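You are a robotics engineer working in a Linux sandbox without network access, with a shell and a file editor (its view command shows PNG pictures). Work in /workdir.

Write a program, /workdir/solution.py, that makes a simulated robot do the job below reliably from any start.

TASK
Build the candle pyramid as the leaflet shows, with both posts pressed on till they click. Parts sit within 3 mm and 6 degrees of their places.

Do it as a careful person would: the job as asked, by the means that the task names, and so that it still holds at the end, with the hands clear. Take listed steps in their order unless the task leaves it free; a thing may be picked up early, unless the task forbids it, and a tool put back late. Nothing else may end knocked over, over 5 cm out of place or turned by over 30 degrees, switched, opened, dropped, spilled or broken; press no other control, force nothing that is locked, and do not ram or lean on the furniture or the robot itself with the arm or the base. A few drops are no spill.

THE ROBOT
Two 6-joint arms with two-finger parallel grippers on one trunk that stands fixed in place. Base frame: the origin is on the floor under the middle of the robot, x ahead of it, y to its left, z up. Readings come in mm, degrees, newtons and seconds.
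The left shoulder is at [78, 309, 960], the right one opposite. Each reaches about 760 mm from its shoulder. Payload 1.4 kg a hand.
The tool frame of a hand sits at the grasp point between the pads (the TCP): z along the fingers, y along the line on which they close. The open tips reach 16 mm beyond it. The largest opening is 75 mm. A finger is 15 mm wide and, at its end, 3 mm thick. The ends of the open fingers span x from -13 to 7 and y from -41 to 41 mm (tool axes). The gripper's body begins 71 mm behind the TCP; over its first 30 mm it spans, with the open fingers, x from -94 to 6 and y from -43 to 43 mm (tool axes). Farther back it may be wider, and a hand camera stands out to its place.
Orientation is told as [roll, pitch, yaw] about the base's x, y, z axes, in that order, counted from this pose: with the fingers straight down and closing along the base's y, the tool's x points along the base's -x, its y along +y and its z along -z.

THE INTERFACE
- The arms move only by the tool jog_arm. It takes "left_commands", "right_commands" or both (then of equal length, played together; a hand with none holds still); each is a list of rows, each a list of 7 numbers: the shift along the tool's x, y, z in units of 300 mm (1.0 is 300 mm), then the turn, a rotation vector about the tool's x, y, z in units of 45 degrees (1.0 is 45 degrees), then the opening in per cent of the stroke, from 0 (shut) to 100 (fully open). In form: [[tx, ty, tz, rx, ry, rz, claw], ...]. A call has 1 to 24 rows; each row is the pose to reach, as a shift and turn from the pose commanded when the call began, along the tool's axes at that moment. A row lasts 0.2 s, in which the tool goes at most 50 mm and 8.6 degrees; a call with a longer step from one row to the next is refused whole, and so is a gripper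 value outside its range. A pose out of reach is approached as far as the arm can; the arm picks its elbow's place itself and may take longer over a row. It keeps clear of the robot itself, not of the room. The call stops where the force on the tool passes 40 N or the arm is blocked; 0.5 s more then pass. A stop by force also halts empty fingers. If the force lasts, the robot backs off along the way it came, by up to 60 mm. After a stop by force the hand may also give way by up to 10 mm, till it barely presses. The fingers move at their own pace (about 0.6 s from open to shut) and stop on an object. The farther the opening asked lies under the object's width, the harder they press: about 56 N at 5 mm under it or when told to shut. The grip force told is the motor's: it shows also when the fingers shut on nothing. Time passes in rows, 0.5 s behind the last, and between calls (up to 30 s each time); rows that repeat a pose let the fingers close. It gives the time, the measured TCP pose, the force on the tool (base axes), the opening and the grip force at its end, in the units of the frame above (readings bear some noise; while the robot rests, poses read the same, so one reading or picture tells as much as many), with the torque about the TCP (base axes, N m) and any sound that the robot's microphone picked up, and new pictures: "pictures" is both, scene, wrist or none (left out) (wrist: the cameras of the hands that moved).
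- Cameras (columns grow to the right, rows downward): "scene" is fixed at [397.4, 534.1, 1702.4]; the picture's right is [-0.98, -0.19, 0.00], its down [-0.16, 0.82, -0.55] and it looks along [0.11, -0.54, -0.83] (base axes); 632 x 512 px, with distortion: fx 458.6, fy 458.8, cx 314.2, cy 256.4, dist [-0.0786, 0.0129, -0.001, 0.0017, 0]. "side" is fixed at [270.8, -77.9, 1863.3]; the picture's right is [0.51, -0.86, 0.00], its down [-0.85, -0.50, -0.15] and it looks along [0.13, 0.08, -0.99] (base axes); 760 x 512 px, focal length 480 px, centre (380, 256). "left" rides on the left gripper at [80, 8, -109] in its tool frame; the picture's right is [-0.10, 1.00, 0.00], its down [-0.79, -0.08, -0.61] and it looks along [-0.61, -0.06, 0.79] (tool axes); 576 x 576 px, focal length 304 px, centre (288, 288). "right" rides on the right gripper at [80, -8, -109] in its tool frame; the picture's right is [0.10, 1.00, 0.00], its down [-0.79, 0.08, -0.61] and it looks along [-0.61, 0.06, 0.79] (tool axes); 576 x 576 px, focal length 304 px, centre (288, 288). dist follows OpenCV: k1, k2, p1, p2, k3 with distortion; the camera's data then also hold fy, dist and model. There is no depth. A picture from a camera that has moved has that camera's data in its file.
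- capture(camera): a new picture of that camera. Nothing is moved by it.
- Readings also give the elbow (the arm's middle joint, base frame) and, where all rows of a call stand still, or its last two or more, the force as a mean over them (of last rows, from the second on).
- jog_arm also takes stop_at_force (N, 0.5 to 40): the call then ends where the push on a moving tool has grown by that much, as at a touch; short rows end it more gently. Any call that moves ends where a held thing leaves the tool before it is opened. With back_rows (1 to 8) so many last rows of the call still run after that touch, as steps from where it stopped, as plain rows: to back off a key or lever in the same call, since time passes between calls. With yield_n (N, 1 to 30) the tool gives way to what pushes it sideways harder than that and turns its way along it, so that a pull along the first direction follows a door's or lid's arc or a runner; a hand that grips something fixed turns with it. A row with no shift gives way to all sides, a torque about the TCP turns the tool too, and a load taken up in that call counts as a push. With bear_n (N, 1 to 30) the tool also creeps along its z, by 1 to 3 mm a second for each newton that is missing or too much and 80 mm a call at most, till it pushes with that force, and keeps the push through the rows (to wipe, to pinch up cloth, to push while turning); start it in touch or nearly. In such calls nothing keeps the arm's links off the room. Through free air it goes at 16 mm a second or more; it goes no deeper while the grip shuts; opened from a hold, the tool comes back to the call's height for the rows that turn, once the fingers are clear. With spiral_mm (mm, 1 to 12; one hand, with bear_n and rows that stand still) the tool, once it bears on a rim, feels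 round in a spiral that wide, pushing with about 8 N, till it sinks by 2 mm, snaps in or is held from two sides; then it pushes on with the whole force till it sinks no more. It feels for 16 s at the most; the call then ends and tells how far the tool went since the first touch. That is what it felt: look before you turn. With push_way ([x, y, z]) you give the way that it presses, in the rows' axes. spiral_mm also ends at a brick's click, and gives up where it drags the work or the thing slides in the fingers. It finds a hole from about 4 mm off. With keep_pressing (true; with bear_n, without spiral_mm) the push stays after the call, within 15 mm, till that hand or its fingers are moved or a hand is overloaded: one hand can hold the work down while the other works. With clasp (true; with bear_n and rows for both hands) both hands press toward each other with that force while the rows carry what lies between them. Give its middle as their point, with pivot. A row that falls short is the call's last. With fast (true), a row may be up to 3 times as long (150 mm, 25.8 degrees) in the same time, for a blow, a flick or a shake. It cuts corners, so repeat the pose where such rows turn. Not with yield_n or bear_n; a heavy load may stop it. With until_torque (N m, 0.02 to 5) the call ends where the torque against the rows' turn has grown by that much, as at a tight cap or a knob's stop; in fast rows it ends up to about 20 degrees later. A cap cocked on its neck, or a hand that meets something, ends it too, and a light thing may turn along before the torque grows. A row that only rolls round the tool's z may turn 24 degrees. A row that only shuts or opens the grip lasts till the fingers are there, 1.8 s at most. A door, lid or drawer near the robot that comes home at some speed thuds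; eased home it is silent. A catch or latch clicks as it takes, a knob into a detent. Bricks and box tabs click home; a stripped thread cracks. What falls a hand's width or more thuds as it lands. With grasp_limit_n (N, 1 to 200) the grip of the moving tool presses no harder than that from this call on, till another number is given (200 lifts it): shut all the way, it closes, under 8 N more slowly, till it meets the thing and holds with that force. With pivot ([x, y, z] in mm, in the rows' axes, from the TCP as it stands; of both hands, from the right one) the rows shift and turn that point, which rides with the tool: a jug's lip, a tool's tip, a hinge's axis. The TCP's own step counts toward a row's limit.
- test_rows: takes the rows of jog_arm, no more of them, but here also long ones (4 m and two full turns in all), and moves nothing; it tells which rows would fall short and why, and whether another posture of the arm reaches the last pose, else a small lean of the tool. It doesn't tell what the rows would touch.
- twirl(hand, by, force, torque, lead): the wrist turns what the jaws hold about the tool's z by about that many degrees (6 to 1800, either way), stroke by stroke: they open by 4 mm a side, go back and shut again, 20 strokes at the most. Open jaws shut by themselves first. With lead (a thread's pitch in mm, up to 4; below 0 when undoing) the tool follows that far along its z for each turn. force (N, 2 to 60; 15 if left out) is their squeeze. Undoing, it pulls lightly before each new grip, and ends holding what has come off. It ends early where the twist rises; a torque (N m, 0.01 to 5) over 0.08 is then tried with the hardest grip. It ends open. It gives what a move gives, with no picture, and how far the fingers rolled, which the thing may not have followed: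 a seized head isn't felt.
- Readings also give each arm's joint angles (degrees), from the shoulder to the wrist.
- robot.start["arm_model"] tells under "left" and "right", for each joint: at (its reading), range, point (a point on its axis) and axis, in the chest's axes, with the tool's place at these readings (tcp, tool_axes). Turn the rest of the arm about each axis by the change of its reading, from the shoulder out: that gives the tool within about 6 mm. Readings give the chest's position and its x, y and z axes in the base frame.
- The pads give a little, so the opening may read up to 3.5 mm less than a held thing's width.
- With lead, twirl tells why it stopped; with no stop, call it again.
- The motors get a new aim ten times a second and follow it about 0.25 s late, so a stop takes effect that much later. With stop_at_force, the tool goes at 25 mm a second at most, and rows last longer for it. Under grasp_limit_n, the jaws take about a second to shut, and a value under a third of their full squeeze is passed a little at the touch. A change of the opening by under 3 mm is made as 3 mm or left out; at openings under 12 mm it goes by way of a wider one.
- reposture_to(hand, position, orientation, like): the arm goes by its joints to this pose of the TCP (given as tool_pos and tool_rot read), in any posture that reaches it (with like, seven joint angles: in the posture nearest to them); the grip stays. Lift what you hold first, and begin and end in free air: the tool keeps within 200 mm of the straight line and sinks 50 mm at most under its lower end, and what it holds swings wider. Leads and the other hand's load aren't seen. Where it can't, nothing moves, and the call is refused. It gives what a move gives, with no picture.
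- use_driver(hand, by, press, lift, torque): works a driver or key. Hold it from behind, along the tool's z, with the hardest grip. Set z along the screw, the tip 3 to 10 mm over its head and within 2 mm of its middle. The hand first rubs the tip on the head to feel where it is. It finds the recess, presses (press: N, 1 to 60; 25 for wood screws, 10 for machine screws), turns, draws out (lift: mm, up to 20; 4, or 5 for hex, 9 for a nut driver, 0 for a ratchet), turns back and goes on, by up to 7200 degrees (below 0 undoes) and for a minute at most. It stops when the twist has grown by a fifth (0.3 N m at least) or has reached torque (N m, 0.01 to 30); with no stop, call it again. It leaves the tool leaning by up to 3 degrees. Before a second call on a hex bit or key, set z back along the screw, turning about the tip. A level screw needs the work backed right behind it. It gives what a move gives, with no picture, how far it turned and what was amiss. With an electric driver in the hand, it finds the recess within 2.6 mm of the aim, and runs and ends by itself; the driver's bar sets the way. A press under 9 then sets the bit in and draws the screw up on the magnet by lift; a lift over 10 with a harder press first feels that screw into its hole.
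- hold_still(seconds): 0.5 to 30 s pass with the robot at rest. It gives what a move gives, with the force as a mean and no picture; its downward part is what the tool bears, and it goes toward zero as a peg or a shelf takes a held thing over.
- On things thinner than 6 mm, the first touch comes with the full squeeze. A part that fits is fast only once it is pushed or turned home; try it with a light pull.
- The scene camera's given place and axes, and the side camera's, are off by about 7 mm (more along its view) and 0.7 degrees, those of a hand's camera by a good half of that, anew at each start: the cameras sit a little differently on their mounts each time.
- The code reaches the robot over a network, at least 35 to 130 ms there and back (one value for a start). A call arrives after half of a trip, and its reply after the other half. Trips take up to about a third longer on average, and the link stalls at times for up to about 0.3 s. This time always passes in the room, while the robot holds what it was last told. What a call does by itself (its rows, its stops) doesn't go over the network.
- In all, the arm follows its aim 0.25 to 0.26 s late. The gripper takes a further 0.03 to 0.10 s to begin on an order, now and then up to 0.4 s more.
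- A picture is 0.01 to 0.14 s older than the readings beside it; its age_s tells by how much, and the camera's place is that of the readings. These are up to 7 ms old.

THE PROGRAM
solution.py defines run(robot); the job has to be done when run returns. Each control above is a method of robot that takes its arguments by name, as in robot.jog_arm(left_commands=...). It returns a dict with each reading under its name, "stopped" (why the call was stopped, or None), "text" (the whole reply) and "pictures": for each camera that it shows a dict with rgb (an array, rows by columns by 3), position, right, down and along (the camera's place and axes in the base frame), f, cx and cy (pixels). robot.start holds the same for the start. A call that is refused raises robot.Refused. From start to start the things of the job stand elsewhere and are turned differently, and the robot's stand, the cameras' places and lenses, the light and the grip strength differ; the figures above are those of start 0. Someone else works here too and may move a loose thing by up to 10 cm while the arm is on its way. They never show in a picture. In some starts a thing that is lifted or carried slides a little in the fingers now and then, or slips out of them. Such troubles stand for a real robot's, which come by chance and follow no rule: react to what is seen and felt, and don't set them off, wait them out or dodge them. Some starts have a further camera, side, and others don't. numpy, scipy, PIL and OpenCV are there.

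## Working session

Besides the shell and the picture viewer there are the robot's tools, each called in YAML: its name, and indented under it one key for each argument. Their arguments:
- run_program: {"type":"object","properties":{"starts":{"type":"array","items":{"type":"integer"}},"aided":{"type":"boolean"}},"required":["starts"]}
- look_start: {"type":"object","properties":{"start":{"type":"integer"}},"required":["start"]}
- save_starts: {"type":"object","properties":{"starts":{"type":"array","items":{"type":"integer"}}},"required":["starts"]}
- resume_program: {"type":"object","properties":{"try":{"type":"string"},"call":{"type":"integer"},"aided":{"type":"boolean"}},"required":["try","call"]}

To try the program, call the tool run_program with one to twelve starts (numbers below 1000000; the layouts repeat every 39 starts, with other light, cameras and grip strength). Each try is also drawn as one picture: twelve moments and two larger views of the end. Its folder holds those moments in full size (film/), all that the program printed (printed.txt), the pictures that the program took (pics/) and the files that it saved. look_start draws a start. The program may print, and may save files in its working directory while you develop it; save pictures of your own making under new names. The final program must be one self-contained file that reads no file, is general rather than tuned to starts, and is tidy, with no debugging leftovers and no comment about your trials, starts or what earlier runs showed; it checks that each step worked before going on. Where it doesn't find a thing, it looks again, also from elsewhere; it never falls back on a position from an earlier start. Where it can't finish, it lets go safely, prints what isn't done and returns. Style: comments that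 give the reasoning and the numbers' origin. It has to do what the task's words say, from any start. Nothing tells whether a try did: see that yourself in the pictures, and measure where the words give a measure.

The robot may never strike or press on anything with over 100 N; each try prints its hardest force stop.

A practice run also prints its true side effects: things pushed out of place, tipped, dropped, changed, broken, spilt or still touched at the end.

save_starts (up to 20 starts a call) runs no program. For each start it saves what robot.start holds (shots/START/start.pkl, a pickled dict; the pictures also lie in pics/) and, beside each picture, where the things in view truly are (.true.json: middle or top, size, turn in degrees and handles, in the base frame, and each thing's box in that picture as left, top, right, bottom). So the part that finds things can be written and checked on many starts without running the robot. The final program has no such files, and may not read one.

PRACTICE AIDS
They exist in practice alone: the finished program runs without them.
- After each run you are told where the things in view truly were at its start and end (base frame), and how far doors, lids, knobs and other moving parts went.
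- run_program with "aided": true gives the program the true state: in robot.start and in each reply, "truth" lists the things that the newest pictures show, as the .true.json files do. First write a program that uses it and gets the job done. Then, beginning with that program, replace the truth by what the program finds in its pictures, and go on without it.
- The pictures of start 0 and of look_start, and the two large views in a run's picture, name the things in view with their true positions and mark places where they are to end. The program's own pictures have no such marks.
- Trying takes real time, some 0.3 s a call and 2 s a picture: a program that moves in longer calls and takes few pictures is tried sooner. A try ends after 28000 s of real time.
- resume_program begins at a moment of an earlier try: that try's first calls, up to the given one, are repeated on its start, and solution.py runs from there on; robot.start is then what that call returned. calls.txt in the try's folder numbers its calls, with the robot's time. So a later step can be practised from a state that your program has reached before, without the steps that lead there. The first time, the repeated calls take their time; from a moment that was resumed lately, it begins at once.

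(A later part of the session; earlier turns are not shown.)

run_program:
  starts: [79,81,84,86,89,94,97,102,103,110,115,116]
  aided: true

```text
start 79: the program did not end by itself; ended at 215 s after 84 calls; force stops 0; side effects: none; picture: runs/027_start79/film.png
truly, at the start (base frame, mm): pyramid base middle [341.0, 52.0, 761.0], turned 179.0 degrees; brass candle cup middle [297.0, 437.0, 762.0], turned 73.0 degrees; pyramid candle middle [345.0, 415.0, 786.0], turned -90.0 degrees; brass candle cup middle [227.0, 427.0, 756.0], turned 161.0 degrees; pyramid candle middle [345.0, 355.0, 786.0], turned -90.0 degrees; brass candle cup middle [257.0, 301.0, 762.0], turned -144.0 degrees; pyramid candle middle [345.0, 295.0, 786.0], turned -90.0 degrees; brass candle cup middle [275.0, 235.0, 762.0], turned -90.0 degrees; pyramid candle middle [345.0, 235.0, 786.0], turned -90.0 degrees; turntable middle [248.0, -215.0, 769.0], turned -6.0 degrees; carol singer middle [462.0, -321.0, 775.0], turned 121.0 degrees; carol singer middle [409.0, -357.0, 749.0], turned -1.0 degrees; carol singer middle [416.0, -272.0, 775.0], turned 116.0 degrees; cross bar middle [544.0, -162.0, 758.0], turned 91.0 degrees; spindle middle [500.0, -286.0, 839.0], turned -90.0 degrees; fan wheel middle [470.0, 325.0, 768.0], turned -90.0 degrees
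truly, at the end (base frame, mm): pyramid base middle [341.0, 52.0, 761.0], turned 179.0 degrees; brass candle cup middle [297.0, 437.0, 762.0], turned 73.0 degrees; pyramid candle middle [345.0, 415.0, 786.0], turned -90.0 degrees; brass candle cup middle [227.0, 427.0, 756.0], turned 161.0 degrees; pyramid candle middle [345.0, 355.0, 786.0], turned -90.0 degrees; brass candle cup middle [257.0, 301.0, 762.0], turned -144.0 degrees; pyramid candle middle [345.0, 295.0, 786.0], turned -90.0 degrees; brass candle cup middle [275.0, 235.0, 762.0], turned -90.0 degrees; pyramid candle middle [345.0, 235.0, 786.0], turned -90.0 degrees; turntable middle [248.0, -215.0, 769.0], turned -6.0 degrees; carol singer middle [462.0, -321.0, 775.0], turned 121.0 degrees; carol singer middle [409.0, -357.0, 749.0], turned -1.0 degrees; carol singer middle [416.0, -272.0, 775.0], turned 116.0 degrees; cross bar middle [544.0, -162.0, 758.0], turned 91.0 degrees; spindle middle [500.0, -286.0, 839.0], turned -90.0 degrees; fan wheel middle [470.0, 325.0, 768.0], turned -90.0 degrees

start 81: the program ran to its end; ended at 889 s after 382 calls; force stops 0; side effects: none; picture: runs/027_start81/film.png
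truly, at the start (base frame, mm): pyramid base middle [437.0, 15.0, 761.0], turned -96.0 degrees; brass candle cup middle [268.0, 408.0, 753.0], turned -165.0 degrees; pyramid candle middle [345.0, 365.0, 786.0], turned -90.0 degrees; brass candle cup middle [225.0, 328.0, 756.0], turned -129.0 degrees; pyramid candle middle [345.0, 305.0, 786.0], turned -90.0 degrees; brass candle cup middle [275.0, 245.0, 762.0], turned -90.0 degrees; pyramid candle middle [345.0, 245.0, 786.0], turned -90.0 degrees; brass candle cup middle [256.0, 160.0, 762.0], turned 150.0 degrees; pyramid candle middle [345.0, 185.0, 786.0], turned -90.0 degrees; turntable middle [278.0, -233.0, 769.0], turned 153.0 degrees; carol singer middle [537.0, -406.0, 759.0], turned 10.0 degrees; carol singer middle [335.0, -328.0, 775.0], turned -153.0 degrees; carol singer middle [446.0, -346.0, 775.0], turned 134.0 degrees; cross bar middle [405.0, -255.0, 758.0], turned -90.0 degrees; spindle middle [500.0, -336.0, 839.0], turned -90.0 degrees; fan wheel middle [470.0, 275.0, 768.0], turned -90.0 degrees
truly, at the end (base frame, mm): pyramid base middle [437.0, 15.0, 761.0], turned -96.0 degrees; brass candle cup middle [373.0, 77.0, 775.0], turned 116.0 degrees; pyramid candle middle [345.0, 365.0, 786.0], turned -90.0 degrees; brass candle cup middle [225.0, 328.0, 756.0], turned -129.0 degrees; pyramid candle middle [345.0, 305.0, 786.0], turned -90.0 degrees; brass candle cup middle [501.0, -47.0, 775.0], turned -121.0 degrees; pyramid candle middle [345.0, 245.0, 786.0], turned -90.0 degrees; brass candle cup middle [512.0, 63.0, 775.0], turned -176.0 degrees; pyramid candle middle [345.0, 185.0, 786.0], turned -90.0 degrees; turntable middle [278.0, -233.0, 769.0], turned 153.0 degrees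; carol singer middle [538.0, -407.0, 759.0], turned 9.0 degrees; carol singer middle [335.0, -328.0, 775.0], turned -153.0 degrees; carol singer middle [446.0, -346.0, 775.0], turned 134.0 degrees; cross bar middle [405.0, -255.0, 758.0], turned -90.0 degrees; spindle middle [500.0, -336.0, 839.0], turned -90.0 degrees; fan wheel middle [470.0, 275.0, 768.0], turned -90.0 degrees
Looking again, as a cup is missing.
ution.py", line 1732, in run
    try: _run(r)
         ~~~~^^^
  File "solution.py", line 1684, in run
    builder.build()
    ~~~~~~~~~~~~~^^
  File "solution.py", line 1652, in build
    checkpoint(self, seat)
    ~~~~~~~~~~^^^^^^^^^^^^
  File "solution.py", line 1768, in checkpoint
    if late: raise TimeoutError('dev limit')
             ^^^^^^^^^^^^^^^^^^^^^^^^^^^^^^^
TimeoutError: dev limit

382 JUDGE worst 0.9 BAD brass candle cup off 292 tilt 54; BAD pyramid candle off 290 tilt 0; BAD pyramid candle off 231 tilt 0; BAD pyramid candle off 172 tilt 0; BAD pyramid candle off 114 tilt 0; BAD turntable off 295 tilt 0; 2 turned post unseen; BAD cross bar off 317 tilt 0; BAD spindle off 359 tilt 1; BAD fan wheel off 332 tilt 0; BAD carol singer off 403 tilt 67; BAD carol singer off 326 tilt 0; BAD carol singer off 329 tilt 0
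calls 383 pics 129 real 2500 cpu 213

start 84: the program ran to its end; ended at 1310 s after 541 calls; force stops 0; side effects: none; picture: runs/027_start84/film.png
truly, at the start (base frame, mm): pyramid base middle [460.0, -40.0, 761.0], turned -90.0 degrees; brass candle cup middle [322.0, 357.0, 753.0], turned -27.0 degrees; pyramid candle middle [395.0, 315.0, 786.0], turned -90.0 degrees; brass candle cup middle [325.0, 255.0, 762.0], turned -90.0 degrees; pyramid candle middle [395.0, 255.0, 786.0], turned -90.0 degrees; brass candle cup middle [523.0, 72.0, 755.0], turned 18.0 degrees; pyramid candle middle [395.0, 195.0, 786.0], turned -90.0 degrees; brass candle cup middle [275.0, 143.0, 756.0], turned 109.0 degrees; pyramid candle middle [395.0, 135.0, 786.0], turned -90.0 degrees; turntable middle [319.0, -269.0, 769.0], turned 14.0 degrees; carol singer middle [370.0, -411.0, 775.0], turned 154.0 degrees; carol singer middle [382.0, -145.0, 749.0], turned -165.0 degrees; carol singer middle [307.0, -360.0, 775.0], turned 36.0 degrees; cross bar middle [485.0, -285.0, 758.0], turned -92.0 degrees; spindle middle [550.0, -386.0, 839.0], turned -90.0 degrees; fan wheel middle [540.0, 248.0, 768.0], turned 180.0 degrees
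truly, at the end (base frame, mm): pyramid base middle [460.0, -40.0, 761.0], turned -90.0 degrees; brass candle cup middle [530.0, -95.0, 775.0], turned -137.0 degrees; pyramid candle middle [395.0, 315.0, 786.0], turned -90.0 degrees; brass candle cup middle [530.0, 15.0, 775.0], turned -109.0 degrees; pyramid candle middle [395.0, 255.0, 786.0], turned -90.0 degrees; brass candle cup middle [523.0, 72.0, 755.0], turned 18.0 degrees; pyramid candle middle [395.0, 195.0, 786.0], turned -90.0 degrees; brass candle cup middle [390.0, 15.0, 775.0], turned 7.0 degrees; pyramid candle middle [395.0, 135.0, 786.0], turned -90.0 degrees; turntable middle [319.0, -269.0, 769.0], turned 14.0 degrees; carol singer middle [370.0, -411.0, 775.0], turned 154.0 degrees; carol singer middle [382.0, -145.0, 749.0], turned -165.0 degrees; carol singer middle [307.0, -360.0, 775.0], turned 36.0 degrees; cross bar middle [485.0, -285.0, 758.0], turned -92.0 degrees; spindle middle [550.0, -386.0, 839.0], turned -90.0 degrees; fan wheel middle [540.0, 248.0, 768.0], turned 180.0 degrees
Looking again, as the cup is not where it was.
Looking again, as the right arm stopped: out of reach.
Looking again, as the cup is not where it was.
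Looking again, as no arm can bring a cup to its place.
Looking again, as no arm can bring a cup to its place.
ution.py", line 1732, in run
    try: _run(r)
         ~~~~^^^
  File "solution.py", line 1684, in run
    builder.build()
    ~~~~~~~~~~~~~^^
  File "solution.py", line 1652, in build
    checkpoint(self, seat)
    ~~~~~~~~~~^^^^^^^^^^^^
  File "solution.py", line 1768, in checkpoint
    if late: raise TimeoutError('dev limit')
             ^^^^^^^^^^^^^^^^^^^^^^^^^^^^^^^
TimeoutError: dev limit

541 JUDGE worst 0.5 BAD brass candle cup off 61 tilt 115; BAD pyramid candle off 301 tilt 0; BAD pyramid candle off 241 tilt 0; BAD pyramid candle off 182 tilt 0; BAD pyramid candle off 123 tilt 0; BAD turntable off 270 tilt 0; 2 turned post unseen; BAD cross bar off 295 tilt 0; BAD spindle off 360 tilt 1; BAD fan wheel off 362 tilt 0; BAD carol singer off 350 tilt 0; BAD carol singer off 111 tilt 90; BAD carol singer off 323 tilt 0
calls 542 pics 201 real 2105 cpu 301

start 86: the program did not end by itself; ended at 410 s after 208 calls; force stops 0; side effects: py table is still touched; picture: runs/027_start86/film.png
truly, at the start (base frame, mm): pyramid base middle [486.0, 57.0, 761.0], turned -173.0 degrees; brass candle cup middle [396.0, 438.0, 762.0], turned -61.0 degrees; pyramid candle middle [471.0, 416.0, 786.0], turned -89.0 degrees; brass candle cup middle [531.0, 362.0, 762.0], turned 129.0 degrees; pyramid candle middle [472.0, 356.0, 786.0], turned -89.0 degrees; brass candle cup middle [405.0, 307.0, 762.0], turned -128.0 degrees; pyramid candle middle [474.0, 296.0, 786.0], turned -89.0 degrees; brass candle cup middle [546.0, 228.0, 762.0], turned 28.0 degrees; pyramid candle middle [475.0, 236.0, 786.0], turned -89.0 degrees;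 turntable middle [452.0, -147.0, 769.0], turned -90.0 degrees; carol singer middle [396.0, -311.0, 775.0], turned 15.0 degrees; carol singer middle [605.0, -253.0, 775.0], turned 70.0 degrees; carol singer middle [447.0, -319.0, 775.0], turned -104.0 degrees; cross bar middle [555.0, -205.0, 758.0], turned -90.0 degrees; spindle middle [650.0, -286.0, 839.0], turned -90.0 degrees; fan wheel middle [667.0, 379.0, 768.0], turned 5.0 degrees
truly, at the end (base frame, mm): pyramid base middle [486.0, 57.0, 761.0], turned -173.0 degrees; brass candle cup middle [422.0, 120.0, 775.0], turned -123.0 degrees; pyramid candle middle [471.0, 416.0, 786.0], turned -89.0 degrees; brass candle cup middle [532.0, 133.0, 775.0], turned 104.0 degrees; pyramid candle middle [472.0, 356.0, 786.0], turned -89.0 degrees; brass candle cup middle [549.0, -6.0, 775.0], turned -168.0 degrees; pyramid candle middle [474.0, 296.0, 786.0], turned -89.0 degrees; brass candle cup middle [440.0, -19.0, 775.0], turned 8.0 degrees; pyramid candle middle [475.0, 236.0, 786.0], turned -89.0 degrees; turntable middle [475.0, 60.0, 841.0], turned -76.0 degrees; carol singer middle [396.0, -311.0, 775.0], turned 15.0 degrees; carol singer middle [605.0, -253.0, 775.0], turned 70.0 degrees; carol singer middle [447.0, -319.0, 775.0], turned -104.0 degrees; cross bar middle [555.0, -205.0, 758.0], turned -90.0 degrees; spindle middle [650.0, -286.0, 839.0], turned -90.0 degrees; fan wheel middle [667.0, 379.0, 768.0], turned 5.0 degrees

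start 89: the program did not end by itself; ended at 285 s after 121 calls; force stops 0; side effects: py cup3 is still touched; picture: runs/027_start89/film.png
truly, at the start (base frame, mm): pyramid base middle [330.0, 58.0, 761.0], turned 83.0 degrees; brass candle cup middle [311.0, 443.0, 762.0], turned 26.0 degrees; pyramid candle middle [354.0, 415.0, 786.0], turned -90.0 degrees; brass candle cup middle [255.0, 351.0, 762.0], turned 10.0 degrees; pyramid candle middle [353.0, 355.0, 786.0], turned -90.0 degrees; brass candle cup middle [249.0, 290.0, 762.0], turned -65.0 degrees; pyramid candle middle [353.0, 295.0, 786.0], turned -90.0 degrees; brass candle cup middle [283.0, 235.0, 762.0], turned -90.0 degrees; pyramid candle middle [353.0, 235.0, 786.0], turned -90.0 degrees; turntable middle [302.0, -147.0, 769.0], turned -90.0 degrees; carol singer middle [348.0, -310.0, 775.0], turned 139.0 degrees; carol singer middle [232.0, -336.0, 766.0], turned 19.0 degrees; carol singer middle [459.0, -106.0, 775.0], turned 107.0 degrees; cross bar middle [415.0, -183.0, 758.0], turned 93.0 degrees; spindle middle [500.0, -286.0, 839.0], turned -90.0 degrees; fan wheel middle [478.0, 324.0, 768.0], turned -90.0 degrees
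truly, at the end (base frame, mm): pyramid base middle [330.0, 58.0, 761.0], turned 83.0 degrees; brass candle cup middle [311.0, 443.0, 762.0], turned 26.0 degrees; pyramid candle middle [354.0, 415.0, 786.0], turned -90.0 degrees; brass candle cup middle [255.0, 351.0, 762.0], turned 10.0 degrees; pyramid candle middle [353.0, 355.0, 786.0], turned -90.0 degrees; brass candle cup middle [249.0, 290.0, 762.0], turned -65.0 degrees; pyramid candle middle [353.0, 295.0, 786.0], turned -90.0 degrees; brass candle cup middle [393.0, 104.0, 811.0], turned -107.0 degrees; pyramid candle middle [353.0, 235.0, 786.0], turned -90.0 degrees; turntable middle [302.0, -147.0, 769.0], turned -90.0 degrees; carol singer middle [348.0, -310.0, 775.0], turned 139.0 degrees; carol singer middle [232.0, -336.0, 766.0], turned 19.0 degrees; carol singer middle [459.0, -106.0, 775.0], turned 107.0 degrees; cross bar middle [415.0, -183.0, 758.0], turned 93.0 degrees; spindle middle [500.0, -286.0, 839.0], turned -90.0 degrees; fan wheel middle [478.0, 324.0, 768.0], turned -90.0 degrees

start 94: the program ran to its end; ended at 1013 s after 433 calls; force stops 0; side effects: none; picture: runs/027_start94/film.png
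truly, at the start (base frame, mm): pyramid base middle [343.0, -25.0, 761.0], turned 179.0 degrees; brass candle cup middle [180.0, 356.0, 753.0], turned 129.0 degrees; pyramid candle middle [295.0, 315.0, 786.0], turned -90.0 degrees; brass candle cup middle [225.0, 255.0, 762.0], turned -90.0 degrees; pyramid candle middle [295.0, 255.0, 786.0], turned -90.0 degrees; brass candle cup middle [195.0, 136.0, 762.0], turned 61.0 degrees; pyramid candle middle [295.0, 195.0, 786.0], turned -90.0 degrees; brass candle cup middle [194.0, 64.0, 753.0], turned -66.0 degrees; pyramid candle middle [295.0, 135.0, 786.0], turned -90.0 degrees; turntable middle [223.0, -246.0, 769.0], turned -44.0 degrees; carol singer middle [331.0, -184.0, 775.0], turned -11.0 degrees; carol singer middle [282.0, -371.0, 775.0], turned 106.0 degrees; carol singer middle [400.0, -385.0, 775.0], turned -25.0 degrees; cross bar middle [386.0, -270.0, 758.0], turned -101.0 degrees; spindle middle [435.0, -384.0, 839.0], turned -94.0 degrees; fan wheel middle [420.0, 225.0, 768.0], turned -90.0 degrees
truly, at the end (base frame, mm): pyramid base middle [343.0, -25.0, 761.0], turned 179.0 degrees; brass candle cup middle [180.0, 356.0, 753.0], turned 129.0 degrees; pyramid candle middle [295.0, 315.0, 786.0], turned -90.0 degrees; brass candle cup middle [397.0, -95.0, 775.0], turned -148.0 degrees; pyramid candle middle [295.0, 255.0, 786.0], turned -90.0 degrees; brass candle cup middle [195.0, 136.0, 762.0], turned 61.0 degrees; pyramid candle middle [295.0, 195.0, 786.0], turned -90.0 degrees; brass candle cup middle [194.0, 64.0, 753.0], turned -66.0 degrees; pyramid candle middle [295.0, 135.0, 786.0], turned -90.0 degrees; turntable middle [223.0, -246.0, 769.0], turned -44.0 degrees; carol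 singer middle [331.0, -184.0, 775.0], turned -11.0 degrees; carol singer middle [282.0, -371.0, 775.0], turned 106.0 degrees; carol singer middle [400.0, -385.0, 775.0], turned -25.0 degrees; cross bar middle [386.0, -270.0, 758.0], turned -101.0 degrees; spindle middle [435.0, -384.0, 839.0], turned -94.0 degrees; fan wheel middle [420.0, 225.0, 768.0], turned -90.0 degrees
Looking again, as the cup is not where it was.
Looking again, as the cup is not where it was.
Looking again, as the cup is not where it was.
Looking again, as the left arm stopped: out of reach.
Looking again, as the left arm stopped: out of reach.
Looking again, as the cup is not where it was.
ution.py", line 1732, in run
    try: _run(r)
         ~~~~^^^
  File "solution.py", line 1684, in run
    builder.build()
    ~~~~~~~~~~~~~^^
  File "solution.py", line 1652, in build
    checkpoint(self, seat)
    ~~~~~~~~~~^^^^^^^^^^^^
  File "solution.py", line 1768, in checkpoint
    if late: raise TimeoutError('dev limit')
             ^^^^^^^^^^^^^^^^^^^^^^^^^^^^^^^
TimeoutError: dev limit

433 JUDGE worst 1.1 BAD brass candle cup off 329 tilt 0; BAD brass candle cup off 131 tilt 0; BAD brass candle cup off 100 tilt 0; BAD pyramid candle off 270 tilt 0; BAD pyramid candle off 211 tilt 0; BAD pyramid candle off 151 tilt 0; BAD pyramid candle off 93 tilt 0; BAD turntable off 252 tilt 0; 2 turned post unseen; BAD cross bar off 297 tilt 0; BAD spindle off 373 tilt 1; BAD fan wheel off 332 tilt 0; BAD carol singer off 129 tilt 0; BAD carol singer off 319 tilt 0; BAD carol singer off 333 tilt 0
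calls 434 pics 166 real 1715 cpu 209

start 97: the program ran to its end; ended at 1186 s after 526 calls; force stops 0; side effects: none; picture: runs/027_start97/film.png
truly, at the start (base frame, mm): pyramid base middle [548.0, -44.0, 761.0], turned -89.0 degrees; brass candle cup middle [449.0, 358.0, 753.0], turned -8.0 degrees; pyramid candle middle [495.0, 315.0, 786.0], turned -90.0 degrees; brass candle cup middle [431.0, 294.0, 762.0], turned -18.0 degrees; pyramid candle middle [495.0, 255.0, 786.0], turned -90.0 degrees; brass candle cup middle [375.0, 186.0, 756.0], turned 97.0 degrees; pyramid candle middle [495.0, 195.0, 786.0], turned -90.0 degrees; brass candle cup middle [567.0, 91.0, 756.0], turned 68.0 degrees; pyramid candle middle [495.0, 135.0, 786.0], turned -90.0 degrees; turntable middle [452.0, -247.0, 769.0], turned -90.0 degrees; carol singer middle [420.0, -340.0, 775.0], turned -90.0 degrees; carol singer middle [410.0, -466.0, 749.0], turned 177.0 degrees; carol singer middle [541.0, -235.0, 775.0], turned -42.0 degrees; cross bar middle [608.0, -257.0, 758.0], turned -87.0 degrees; spindle middle [650.0, -386.0, 839.0], turned -90.0 degrees; fan wheel middle [620.0, 225.0, 768.0], turned -90.0 degrees
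truly, at the end (base frame, mm): pyramid base middle [548.0, -44.0, 761.0], turned -89.0 degrees; brass candle cup middle [620.0, -98.0, 775.0], turned -43.0 degrees; pyramid candle middle [495.0, 315.0, 786.0], turned -90.0 degrees; brass candle cup middle [617.0, 12.0, 775.0], turned -41.0 degrees; pyramid candle middle [495.0, 255.0, 786.0], turned -90.0 degrees; brass candle cup middle [479.0, -100.0, 775.0], turned -28.0 degrees; pyramid candle middle [495.0, 195.0, 786.0], turned -90.0 degrees; brass candle cup middle [478.0, 10.0, 775.0], turned 138.0 degrees; pyramid candle middle [495.0, 135.0, 786.0], turned -90.0 degrees; turntable middle [549.0, -44.0, 788.0], turned -79.0 degrees; carol singer middle [571.0, -69.0, 801.0], turned -109.0 degrees; carol singer middle [517.0, -50.0, 801.0], turned -99.0 degrees; carol singer middle [560.0, -13.0, 801.0], turned 6.0 degrees; cross bar middle [608.0, -257.0, 758.0], turned -87.0 degrees; spindle middle [650.0, -386.0, 839.0], turned -90.0 degrees; fan wheel middle [620.0, 225.0, 768.0], turned -90.0 degrees
Looking again, as the fingers missed the cup.
Looking again, as a cup is missing.
ution.py", line 1732, in run
    try: _run(r)
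         ~~~~^^^
  File "solution.py", line 1684, in run
    builder.build()
    ~~~~~~~~~~~~~^^
  File "solution.py", line 1652, in build
    checkpoint(self, seat)
    ~~~~~~~~~~^^^^^^^^^^^^
  File "solution.py", line 1768, in checkpoint
    if late: raise TimeoutError('dev limit')
             ^^^^^^^^^^^^^^^^^^^^^^^^^^^^^^^
TimeoutError: dev limit

526 JUDGE worst 1.4 BAD pyramid candle off 307 tilt 0; BAD pyramid candle off 247 tilt 0; BAD pyramid candle off 188 tilt 0; BAD pyramid candle off 129 tilt 0; 2 turned post unseen; BAD cross bar off 275 tilt 0; BAD spindle off 359 tilt 1; BAD fan wheel off 345 tilt 0
calls 527 pics 181 real 2064 cpu 211

start 102: the program did not end by itself; ended at 147 s after 67 calls; force stops 0; side effects: none; picture: runs/027_start102/film.png
truly, at the start (base frame, mm): pyramid base middle [560.0, 5.0, 761.0], turned 173.0 degrees; brass candle cup middle [400.0, 428.0, 755.0], turned 146.0 degrees; pyramid candle middle [445.0, 365.0, 786.0], turned -90.0 degrees; brass candle cup middle [375.0, 305.0, 762.0], turned -90.0 degrees; pyramid candle middle [445.0, 305.0, 786.0], turned -90.0 degrees; brass candle cup middle [375.0, 245.0, 762.0], turned -90.0 degrees; pyramid candle middle [445.0, 245.0, 786.0], turned -90.0 degrees; brass candle cup middle [358.0, 95.0, 753.0], turned -163.0 degrees; pyramid candle middle [445.0, 185.0, 786.0], turned -90.0 degrees; turntable middle [392.0, -198.0, 769.0], turned 163.0 degrees; carol singer middle [357.0, -366.0, 775.0], turned 64.0 degrees; carol singer middle [573.0, -415.0, 749.0], turned -1.0 degrees; carol singer middle [462.0, -408.0, 749.0], turned 179.0 degrees; cross bar middle [505.0, -255.0, 758.0], turned -90.0 degrees; spindle middle [600.0, -336.0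, 839.0], turned -90.0 degrees; fan wheel middle [578.0, 328.0, 768.0], turned 104.0 degrees
truly, at the end (base frame, mm): pyramid base middle [560.0, 5.0, 761.0], turned 173.0 degrees; brass candle cup middle [400.0, 428.0, 755.0], turned 146.0 degrees; pyramid candle middle [445.0, 365.0, 786.0], turned -90.0 degrees; brass candle cup middle [375.0, 305.0, 762.0], turned -90.0 degrees; pyramid candle middle [445.0, 305.0, 786.0], turned -90.0 degrees; brass candle cup middle [375.0, 245.0, 762.0], turned -90.0 degrees; pyramid candle middle [445.0, 245.0, 786.0], turned -90.0 degrees; brass candle cup middle [358.0, 95.0, 753.0], turned -163.0 degrees; pyramid candle middle [445.0, 185.0, 786.0], turned -90.0 degrees; turntable middle [392.0, -198.0, 769.0], turned 163.0 degrees; carol singer middle [357.0, -366.0, 775.0], turned 64.0 degrees; carol singer middle [573.0, -415.0, 749.0], turned -1.0 degrees; carol singer middle [462.0, -408.0, 749.0], turned 179.0 degrees; cross bar middle [505.0, -255.0, 758.0], turned -90.0 degrees; spindle middle [600.0, -336.0, 839.0], turned -90.0 degrees; fan wheel middle [578.0, 328.0, 768.0], turned 104.0 degrees

start 103: the program ran to its end; ended at 36 s after 25 calls; force stops 0; side effects: none; picture: runs/027_start103/film.png
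truly, at the start (base frame, mm): pyramid base middle [386.0, 114.0, 761.0], turned -93.0 degrees; brass candle cup middle [195.0, 506.0, 756.0], turned 10.0 degrees; pyramid candle middle [293.0, 463.0, 786.0], turned -90.0 degrees; brass candle cup middle [293.0, 508.0, 753.0], turned 166.0 degrees; pyramid candle middle [292.0, 403.0, 786.0], turned -90.0 degrees; brass candle cup middle [205.0, 306.0, 762.0], turned 160.0 degrees; pyramid candle middle [292.0, 343.0, 786.0], turned -90.0 degrees; brass candle cup middle [228.0, 233.0, 756.0], turned 76.0 degrees; pyramid candle middle [292.0, 283.0, 786.0], turned -90.0 degrees; turntable middle [208.0, -99.0, 769.0], turned -62.0 degrees; carol singer middle [179.0, -250.0, 766.0], turned -29.0 degrees; carol singer middle [398.0, -229.0, 775.0], turned -102.0 degrees; carol singer middle [251.0, -235.0, 775.0], turned -132.0 degrees; cross bar middle [355.0, -155.0, 758.0], turned -90.0 degrees; spindle middle [450.0, -236.0, 839.0], turned -90.0 degrees; fan wheel middle [417.0, 373.0, 768.0], turned -90.0 degrees
truly, at the end (base frame, mm): pyramid base middle [386.0, 114.0, 761.0], turned -93.0 degrees; brass candle cup middle [195.0, 506.0, 756.0], turned 10.0 degrees; pyramid candle middle [293.0, 463.0, 786.0], turned -90.0 degrees; brass candle cup middle [293.0, 508.0, 753.0], turned 166.0 degrees; pyramid candle middle [292.0, 403.0, 786.0], turned -90.0 degrees; brass candle cup middle [205.0, 306.0, 762.0], turned 160.0 degrees; pyramid candle middle [292.0, 343.0, 786.0], turned -90.0 degrees; brass candle cup middle [228.0, 233.0, 756.0], turned 76.0 degrees; pyramid candle middle [292.0, 283.0, 786.0], turned -90.0 degrees; turntable middle [208.0, -99.0, 769.0], turned -62.0 degrees; carol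 singer middle [179.0, -250.0, 766.0], turned -29.0 degrees; carol singer middle [398.0, -229.0, 775.0], turned -102.0 degrees; carol singer middle [251.0, -235.0, 775.0], turned -132.0 degrees; cross bar middle [355.0, -155.0, 758.0], turned -90.0 degrees; spindle middle [450.0, -236.0, 839.0], turned -90.0 degrees; fan wheel middle [417.0, 373.0, 768.0], turned -90.0 degrees
Giving up, as the right arm stopped: stopped in row 4 (right hand): the arm was blocked (forearm on something outside); the commanded pose is now the measured one. Not built in: 4 x cup, 1 x turntable, 3 x singer, 4 x candle, 2 x post, 1 x bar, 1 x spindle, 1 x fan
25 JUDGE worst 0.0 BAD brass candle cup off 356 tilt 46; BAD brass candle cup off 337 tilt 0; BAD brass candle cup off 176 tilt 0; BAD brass candle cup off 111 tilt 54; BAD pyramid candle off 293 tilt 0; BAD pyramid candle off 233 tilt 0; BAD pyramid candle off 174 tilt 0; BAD pyramid candle off 116 tilt 0; BAD turntable off 278 tilt 0; 2 turned post unseen; BAD cross bar off 316 tilt 0; BAD spindle off 358 tilt 1; BAD fan wheel off 331 tilt 0; BAD carol singer off 387 tilt 0; BAD carol singer off 311 tilt 0; BAD carol singer off 342 tilt 0
calls 26 pics 10 real 47 cpu 1

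start 110: the program ran to its end; ended at 1072 s after 545 calls; force stops 0; side effects: none; picture: runs/027_start110/film.png
truly, at the start (base frame, mm): pyramid base middle [500.0, -36.0, 761.0], turned 175.0 degrees; brass candle cup middle [423.0, 367.0, 756.0], turned 103.0 degrees; pyramid candle middle [395.0, 315.0, 786.0], turned -90.0 degrees; brass candle cup middle [486.0, 341.0, 762.0], turned 95.0 degrees; pyramid candle middle [395.0, 255.0, 786.0], turned -90.0 degrees; brass candle cup middle [321.0, 4.0, 753.0], turned -110.0 degrees; pyramid candle middle [395.0, 195.0, 786.0], turned -90.0 degrees; brass candle cup middle [317.0, 222.0, 762.0], turned -21.0 degrees; pyramid candle middle [395.0, 135.0, 786.0], turned -90.0 degrees; turntable middle [352.0, -247.0, 769.0], turned -90.0 degrees; carol singer middle [278.0, -393.0, 766.0], turned 161.0 degrees; carol singer middle [353.0, -392.0, 775.0], turned -63.0 degrees; carol singer middle [422.0, -147.0, 749.0], turned -151.0 degrees; cross bar middle [467.0, -315.0, 758.0], turned -104.0 degrees; spindle middle [550.0, -386.0, 839.0], turned -90.0 degrees; fan wheel middle [523.0, 207.0, 769.0], turned 84.0 degrees
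truly, at the end (base frame, mm): pyramid base middle [500.0, -36.0, 761.0], turned 175.0 degrees; brass candle cup middle [440.0, -102.0, 775.0], turned -23.0 degrees; pyramid candle middle [440.0, -102.0, 811.0], turned -140.0 degrees; brass candle cup middle [451.0, 38.0, 775.0], turned 59.0 degrees; pyramid candle middle [561.0, 29.0, 811.0], turned -117.0 degrees; brass candle cup middle [561.0, 29.0, 775.0], turned -86.0 degrees; pyramid candle middle [451.0, 38.0, 811.0], turned -102.0 degrees; brass candle cup middle [550.0, -111.0, 775.0], turned -66.0 degrees; pyramid candle middle [550.0, -111.0, 811.0], turned -126.0 degrees; turntable middle [500.0, -36.0, 788.0], turned -77.0 degrees; carol singer middle [510.0, -5.0, 801.0], turned -75.0 degrees; carol singer middle [523.0, -60.0, 801.0], turned -76.0 degrees; carol singer middle [468.0, -43.0, 801.0], turned 111.0 degrees; cross bar middle [467.0, -315.0, 758.0], turned -104.0 degrees; spindle middle [550.0, -386.0, 839.0], turned -90.0 degrees; fan wheel middle [523.0, 207.0, 769.0], turned 84.0 degrees
ution.py", line 1732, in run
    try: _run(r)
         ~~~~^^^
  File "solution.py", line 1684, in run
    builder.build()
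    ~~~~~~~~~~~~~^^
  File "solution.py", line 1652, in build
    checkpoint(self, seat)
    ~~~~~~~~~~^^^^^^^^^^^^
  File "solution.py", line 1768, in checkpoint
    if late: raise TimeoutError('dev limit')
             ^^^^^^^^^^^^^^^^^^^^^^^^^^^^^^^
TimeoutError: dev limit

545 JUDGE worst 1.5 2 turned post unseen; BAD cross bar off 325 tilt 0; BAD spindle off 356 tilt 1; BAD fan wheel off 317 tilt 2
calls 546 pics 161 real 2145 cpu 150

start 115: the program ran to its end; ended at 1064 s after 554 calls; force stops 0; side effects: none; picture: runs/027_start115/film.png
truly, at the start (base frame, mm): pyramid base middle [608.0, 18.0, 761.0], turned -93.0 degrees; brass candle cup middle [577.0, 393.0, 762.0], turned -177.0 degrees; pyramid candle middle [495.0, 365.0, 786.0], turned -90.0 degrees; brass candle cup middle [504.0, 407.0, 753.0], turned 87.0 degrees; pyramid candle middle [495.0, 305.0, 786.0], turned -90.0 degrees; brass candle cup middle [398.0, 82.0, 753.0], turned -115.0 degrees; pyramid candle middle [495.0, 245.0, 786.0], turned -90.0 degrees; brass candle cup middle [398.0, 245.0, 762.0], turned -129.0 degrees; pyramid candle middle [495.0, 185.0, 786.0], turned -90.0 degrees; turntable middle [424.0, -199.0, 769.0], turned 98.0 degrees; carol singer middle [534.0, -312.0, 775.0], turned 28.0 degrees; carol singer middle [483.0, -388.0, 766.0], turned -179.0 degrees; carol singer middle [408.0, -301.0, 775.0], turned -47.0 degrees; cross bar middle [591.0, -278.0, 758.0], turned 83.0 degrees; spindle middle [650.0, -336.0, 839.0], turned -90.0 degrees; fan wheel middle [620.0, 275.0, 768.0], turned -90.0 degrees
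truly, at the end (base frame, mm): pyramid base middle [608.0, 18.0, 761.0], turned -93.0 degrees; brass candle cup middle [541.0, 77.0, 775.0], turned 148.0 degrees; pyramid candle middle [541.0, 77.0, 811.0], turned -116.0 degrees; brass candle cup middle [535.0, -33.0, 775.0], turned 137.0 degrees; pyramid candle middle [681.0, 68.0, 811.0], turned -101.0 degrees; brass candle cup middle [681.0, 68.0, 775.0], turned -106.0 degrees; pyramid candle middle [535.0, -33.0, 811.0], turned -120.0 degrees; brass candle cup middle [675.0, -41.0, 775.0], turned -157.0 degrees; pyramid candle middle [675.0, -41.0, 811.0], turned -114.0 degrees; turntable middle [608.0, 18.0, 788.0], turned 126.0 degrees; carol singer middle [612.0, -14.0, 801.0], turned 71.0 degrees; carol singer middle [635.0, 37.0, 801.0], turned -136.0 degrees; carol singer middle [578.0, 32.0, 801.0], turned -64.0 degrees; cross bar middle [591.0, -278.0, 758.0], turned 83.0 degrees; spindle middle [650.0, -336.0, 839.0], turned -90.0 degrees; fan wheel middle [620.0, 275.0, 768.0], turned -90.0 degrees
ution.py", line 1732, in run
    try: _run(r)
         ~~~~^^^
  File "solution.py", line 1684, in run
    builder.build()
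    ~~~~~~~~~~~~~^^
  File "solution.py", line 1652, in build
    checkpoint(self, seat)
    ~~~~~~~~~~^^^^^^^^^^^^
  File "solution.py", line 1768, in checkpoint
    if late: raise TimeoutError('dev limit')
             ^^^^^^^^^^^^^^^^^^^^^^^^^^^^^^^
TimeoutError: dev limit

554 JUDGE worst 1.4 2 turned post unseen; BAD cross bar off 338 tilt 0; BAD spindle off 359 tilt 1; BAD fan wheel off 328 tilt 0
calls 555 pics 169 real 2122 cpu 147

start 116: the program ran to its end; ended at 1091 s after 487 calls; force stops 0; side effects: py singer0 is still touched; picture: runs/027_start116/film.png
truly, at the start (base frame, mm): pyramid base middle [482.0, -85.0, 761.0], turned 3.0 degrees; brass candle cup middle [422.0, 269.0, 762.0], turned -178.0 degrees; pyramid candle middle [459.0, 266.0, 786.0], turned -91.0 degrees; brass candle cup middle [321.0, 226.0, 755.0], turned -125.0 degrees; pyramid candle middle [458.0, 206.0, 786.0], turned -91.0 degrees; brass candle cup middle [387.0, 148.0, 762.0], turned -91.0 degrees; pyramid candle middle [457.0, 146.0, 786.0], turned -91.0 degrees; brass candle cup middle [361.0, 69.0, 762.0], turned -128.0 degrees; pyramid candle middle [456.0, 86.0, 786.0], turned -91.0 degrees; turntable middle [373.0, -304.0, 769.0], turned -11.0 degrees; carol singer middle [491.0, -237.0, 775.0], turned 70.0 degrees; carol singer middle [467.0, -421.0, 775.0], turned 4.0 degrees; carol singer middle [468.0, -287.0, 775.0], turned 123.0 degrees; cross bar middle [506.0, -353.0, 758.0], turned -91.0 degrees; spindle middle [600.0, -436.0, 839.0], turned -91.0 degrees; fan wheel middle [656.0, 233.0, 768.0], turned -3.0 degrees
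truly, at the end (base frame, mm): pyramid base middle [482.0, -85.0, 761.0], turned 3.0 degrees; brass candle cup middle [431.0, -158.0, 775.0], turned 141.0 degrees; pyramid candle middle [459.0, 266.0, 786.0], turned -91.0 degrees; brass candle cup middle [423.0, -18.0, 775.0], turned -117.0 degrees; pyramid candle middle [458.0, 206.0, 786.0], turned -91.0 degrees; brass candle cup middle [533.0, -12.0, 775.0], turned -107.0 degrees; pyramid candle middle [457.0, 146.0, 786.0], turned -91.0 degrees; brass candle cup middle [541.0, -152.0, 775.0], turned -155.0 degrees; pyramid candle middle [456.0, 86.0, 786.0], turned -91.0 degrees; turntable middle [482.0, -84.0, 788.0], turned 15.0 degrees; carol singer middle [216.0, -332.0, 988.0], turned 56.0 degrees; carol singer middle [467.0, -421.0, 775.0], turned 4.0 degrees; carol singer middle [506.0, -61.0, 801.0], turned 146.0 degrees; cross bar middle [506.0, -353.0, 758.0], turned -91.0 degrees; spindle middle [600.0, -436.0, 839.0], turned -91.0 degrees; fan wheel middle [656.0, 233.0, 768.0], turned -3.0 degrees
Looking again, as the cup is not where it was.
Looking again, as the cup is not where it was.
Looking again, as the left camera finds no viewpoint.
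ution.py", line 1732, in run
    try: _run(r)
         ~~~~^^^
  File "solution.py", line 1684, in run
    builder.build()
    ~~~~~~~~~~~~~^^
  File "solution.py", line 1652, in build
    checkpoint(self, seat)
    ~~~~~~~~~~^^^^^^^^^^^^
  File "solution.py", line 1768, in checkpoint
    if late: raise TimeoutError('dev limit')
             ^^^^^^^^^^^^^^^^^^^^^^^^^^^^^^^
TimeoutError: dev limit

487 JUDGE worst 1.0 BAD pyramid candle off 287 tilt 0; BAD pyramid candle off 228 tilt 0; BAD pyramid candle off 169 tilt 0; BAD pyramid candle off 112 tilt 0; 2 turned post unseen; BAD cross bar off 315 tilt 0; BAD spindle off 372 tilt 1; BAD fan wheel off 416 tilt 0; BAD carol singer off 379 tilt 5; BAD carol singer off 304 tilt 0
calls 488 pics 165 real 2005 cpu 242
```

```bash
cd /workdir; for s in 79 86 89 102; do echo == $s; ls runs/027_start$s | tr '\n' ' '; cat runs/027_start$s/printed.txt | tail -3; tail -2 runs/027_start$s/calls.txt | cut -c1-200; done; free -m; cat /sys/fs/cgroup/memory.max /sys/fs/cgroup/memory.events /sys/fs/cgroup/cpu.max 2>/dev/null; dmesg 2>/dev/null | tail -5; stat -c '%y %n' runs/027_start{79,86,89,102,110}/{solution.py,calls.txt} | cut -c12-19,36-
```

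```text
== 79
calls.txt film film.png pics printed.txt solution.py 83 214.5 s jog_arm
84 214.7 s capture
== 86
calls.txt film film.png pics printed.txt solution.py 207 406.8 s jog_arm
208 410.2 s jog_arm
== 89
calls.txt film film.png pics printed.txt solution.py 120 282.5 s jog_arm
121 284.5 s jog_arm
== 102
calls.txt film film.png pics printed.txt solution.py 66 146.9 s jog_arm
67 147.0 s capture
               total        used        free      shared  buff/cache   available
Mem:            3984         348        3669          13         182        3636
Swap:              0           0           0
02:05:31 runs/027_start79/solution.py
00:00:00 runs/027_start79/calls.txt
02:06:22 runs/027_start86/solution.py
00:00:00 runs/027_start86/calls.txt
02:06:36 runs/027_start89/solution.py
00:00:00 runs/027_start89/calls.txt
02:05:31 runs/027_start102/solution.py
00:00:00 runs/027_start102/calls.txt
02:05:51 runs/027_start110/solution.py
00:00:00 runs/027_start110/calls.txt
```

```bash
cd /workdir
for s in 81 84 94 97 116; do echo == $s; grep -v "look\|track\|mouth\|sunk\|again\|relaxed\|turn \|stock\|sits\| at \|==\|tilt\|found [^c]\|found candle" runs/027_start$s/trace.txt | cut -c1-70 | head -42 | tr '\n' '|' | sed 's/  */ /g'; echo; done
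```

```text
== 81
77 found cup [262.7 409.1 751.4] 1.19 0.65|77 found cup [249.2 160.0 762.3] 1.42 0.63|84 found cup [268.6 244.7 764.0] 0.97 0.52|105 plan cup [249.2 160.0 762.3] 1.42 0.74|109 locate [-0.7 0.5 1.0] 0.53|112 locate [-0.5 0.9 1.3] 0.57|114 width 18.50 19.20|137 plan cup [268.6 244.7 764.0] 0.97 1.38|143 locate [-4.2 -5.2 -1.0] 0.58|146 locate [0.4 -0.4 -1.7] 0.48|148 width 18.50 19.20|174 plan cup [262.7 409.1 751.4] 1.19 0.56|181 locate [1.6 0.1 1.0] 0.33|184 locate [-1.3 -0.5 2.3] 0.56|186 width 18.70 19.20|212 HITCH a cup is missing|Traceback (most recent call last):| File "solution.py", line 1732, in run| try: _run(r)| ~~~~^^^| File "solution.py", line 1684, in run| builder.build()| ~~~~~~~~~~~~~^^| File "solution.py", line 1652, in build| checkpoint(self, seat)| ~~~~~~~~~~^^^^^^^^^^^^| File "solution.py", line 1768, in checkpoint| if late: raise TimeoutError('dev limit')| ^^^^^^^^^^^^^^^^^^^^^^^^^^^^^^^|TimeoutError: dev limit||
== 84
102 found cup [319.4 351.7 753.7] 0.61 0.58|108 found cup [320.0 249.2 764.7] 0.78 0.56|108 found cup [513.5 61.4 756.5] 114.37 0.53|114 found cup [267.0 136.8 756.3] 54.63 0.50|114 plan cup [320.0 249.2 764.7] 0.78 1.08|117 locate [-1.1 0.1 0.6] 0.47|120 locate [-0.1 -0.2 -0.5] 0.52|122 width 18.20 19.20|146 plan cup [319.4 351.7 753.7] 0.61 2.29|153 locate [1.2 1.2 0.5] 0.58|156 locate [-0.1 0.8 -0.1] 0.51|158 width 18.70 19.20|182 plan cup [267.0 136.8 756.3] 54.63 3.43|187 locate [0.1 0.3 0.5] 0.47|190 locate [0.0 0.1 0.3] 0.28|190 HITCH the cup is not where it was|304 found cup [267.6 137.1 756.6] 54.39 0.36|304 plan cup [267.6 137.1 756.6] 54.39 3.37|310 locate [0.7 5.1 -0.8] 0.49|311 HITCH the right arm stopped: out of reach|355 found cup [266.5 137.4 756.3] 53.72 0.43|355 plan cup [266.5 137.4 756.3] 53.72 4.25|359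 locate [0.9 -1.5 0.6] 0.27|359 HITCH the cup is not where it was|400 found cup [266.5 137.1 756.1] 53.76 0.41|400 plan cup [266.5 137.1 756.1] 53.76 4.51|403 locate [1.0 1.6 -0.4] 0.43|406 locate [0.1 0.2 0.0] 0.38|408 width 18.70 19.20|465 plan cup [513.5 61.4 756.5] 114.37 inf|465 HITCH no arm can bring a cup to its place|504 plan cup [513.5 61.4 756.5] 114.37 inf|504 HITCH no arm can bring a cup to its place|Traceback (most recent call last):| File "solution.py", line 1732, in run| try: _run(r)| ~~~~^^^| File "solution.py", line 1684, in run| builder.build()| ~~~~~~~~~~~~~^^| File "solution.py", line 1652, in build| checkpoint(self, seat)|
== 94
69 found cup [188.5 139.6 762.5] 1.09 0.64|69 found cup [215.0 259.6 762.1] 0.30 0.61|69 found cup [166.4 359.6 752.3] 1.14 0.60|76 found cup [190.5 66.9 754.6] 0.98 0.50|76 plan cup [190.5 66.9 754.6] 0.98 0.63|82 locate [0.2 2.5 0.0] 0.09|82 HITCH the cup is not where it was|150 found cup [190.9 69.5 757.5] 1.07 0.59|150 plan cup [188.5 139.6 762.5] 1.09 0.80|156 locate [3.0 2.6 0.0] 0.04|156 HITCH the cup is not where it was|203 found cup [189.9 139.1 762.1] 1.29 0.61|203 plan cup [190.9 69.5 757.5] 1.07 0.94|210 locate [3.7 3.7 0.0] 0.06|210 HITCH the cup is not where it was|256 found cup [190.8 68.2 755.2] 1.25 0.66|256 plan cup [189.9 139.1 762.1] 1.29 1.29|260 locate [-0.9 -0.2 0.5] 0.63|261 HITCH the left arm stopped: out of reach|303 found cup [190.8 138.8 762.2] 1.38 0.62|303 plan cup [215.0 259.6 762.1] 0.30 1.46|309 locate [0.2 -0.1 0.3] 0.46|312 locate [-0.3 0.3 -1.0] 0.38|314 width 18.20 19.20|337 plan cup [190.8 68.2 755.2] 1.25 1.10|342 HITCH the left arm stopped: out of reach|386 found cup [190.2 68.2 752.1] 0.84 0.60|386 plan cup [190.8 138.8 762.2] 1.38 1.35|389 locate [3.9 -2.8 0.0] 0.01|389 HITCH the cup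 is not where it was|432 found cup [189.5 138.0 762.8] 1.57 0.60|Traceback (most recent call last):| File "solution.py", line 1732, in run| try: _run(r)| ~~~~^^^| File "solution.py", line 1684, in run| builder.build()| ~~~~~~~~~~~~~^^| File "solution.py", line 1652, in build| checkpoint(self, seat)| ~~~~~~~~~~^^^^^^^^^^^^| File "solution.py", line 1768, in checkpoint|
== 97
62 found cup [434.1 286.1 762.0] 0.45 0.67|62 found cup [453.3 350.0 752.3] 1.39 0.67|62 found cup [564.3 80.0 756.2] 54.05 0.66|82 plan cup [434.1 286.1 762.0] 0.45 2.05|86 locate [2.2 -0.0 1.5] 0.53|89 locate [-0.9 1.3 -0.1] 0.50|91 width 18.70 19.20|118 plan cup [453.3 350.0 752.3] 1.39 4.40|124 locate [5.1 0.7 1.6] 0.43|127 locate [-1.9 0.2 0.2] 0.42|129 width 18.70 19.20|153 plan cup [564.3 80.0 756.2] 54.05 3.99|159 locate [1.8 -2.3 1.4] 0.76|162 locate [-1.0 0.4 -0.7] 0.69|164 width 0.00 19.20|165 HITCH the fingers missed the cup|209 found cup [573.1 82.7 753.6] 0.78 0.63|268 plan cup [573.1 82.7 753.6] 0.78 0.99|274 locate [-0.9 1.1 0.6] 0.57|277 locate [-0.1 1.3 -0.2] 0.61|279 width 18.70 19.20|302 HITCH a cup is missing|351 found cup [375.8 178.9 756.9] 54.99 0.41|351 plan cup [375.8 178.9 756.9] 54.99 1.89|357 locate [0.1 0.9 0.1] 0.56|360 locate [-0.5 0.2 -0.3] 0.56|362 width 18.70 19.20|386 plan turntable [441.7 -255.2 770.0] 0.04 0.25|392 locate [0.5 0.6 -0.7] 0.70|395 locate [0.1 -0.2 0.1] 0.62|397 width 16.90 17.60|420 plan singer [408.1 -347.4 774.1] 0.17 1.82|426 locate [0.9 -0.4 0.9] 0.59|429 locate [-0.8 -0.0 0.9] 0.49|431 width 17.60 17.80|454 plan singer [531.5 -245.5 775.4] 0.13 1.00|460 locate [0.3 -0.2 -0.4] 0.54|463 locate [-0.7 -0.1 -0.4] 0.50|465 width 17.80 18.20|489 plan singer [394.8 -473.0 747.5] 90.22 3.45|496 locate [-1.6 0.5 1.3] 0.67|499 locate [-0.8 -1.0 0.6] 0.59|
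== 116
95 found cup [416.5 273.6 762.6] 0.94 0.56|101 found cup [358.0 72.3 762.3] 0.49 0.57|106 found cup [382.8 151.0 762.2] 0.53 0.51|111 found cup [315.2 229.2 754.4] 115.83 0.51|111 plan cup [358.0 72.3 762.3] 0.49 0.66|116 locate [-0.7 -1.0 0.4] 0.48|119 locate [-1.6 0.7 0.3] 0.48|121 width 18.20 19.20|145 plan cup [382.8 151.0 762.2] 0.53 0.98|151 locate [-2.3 -0.2 -0.2] 0.54|154 locate [1.1 -1.2 -0.2] 0.48|156 width 18.20 19.20|180 plan cup [416.5 273.6 762.6] 0.94 1.40|186 locate [-0.3 1.2 1.1] 0.46|189 locate [-0.8 -1.5 0.2] 0.42|191 width 18.50 19.20|215 plan cup [315.2 229.2 754.4] 115.83 9.02|220 locate [0.7 0.9 0.9] 0.49|223 locate [-0.5 -0.3 -0.0] 0.24|223 HITCH the cup is not where it was|265 found cup [314.8 228.1 755.5] 115.61 0.46|265 plan cup [314.8 228.1 755.5] 115.61 8.58|271 locate [0.1 0.1 -0.2] 0.43|274 locate [-0.4 0.8 -0.3] 0.42|276 width 18.20 19.20|288 locate [-2.2 4.0 -0.2] 0.15|288 HITCH the cup is not where it was|329 found cup [306.4 -62.4 755.3] 0.80 0.44|329 plan cup [306.4 -62.4 755.3] 0.80 0.56|334 locate [-0.0 0.4 -0.1] 0.50|337 locate [0.9 1.1 -0.3] 0.57|339 width 18.20 19.20|361 plan turntable [372.1 -300.4 769.7] 0.33 0.01|367 locate [-0.2 -2.0 0.6] 0.55|370 locate [-0.3 0.9 -0.0] 0.51|372 width 17.10 17.60|395 plan singer [466.8 -283.1 774.9] 0.63 0.22|401 locate [-0.2 -0.9 0.4] 0.55|404 locate [0.8 0.3 -0.3] 0.46|406 width 17.80 18.20|430 plan singer [489.9 -232.4 774.3] 0.62 0.41|435 locate [-0.4 -0.6 -0.0] 0.55|
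```

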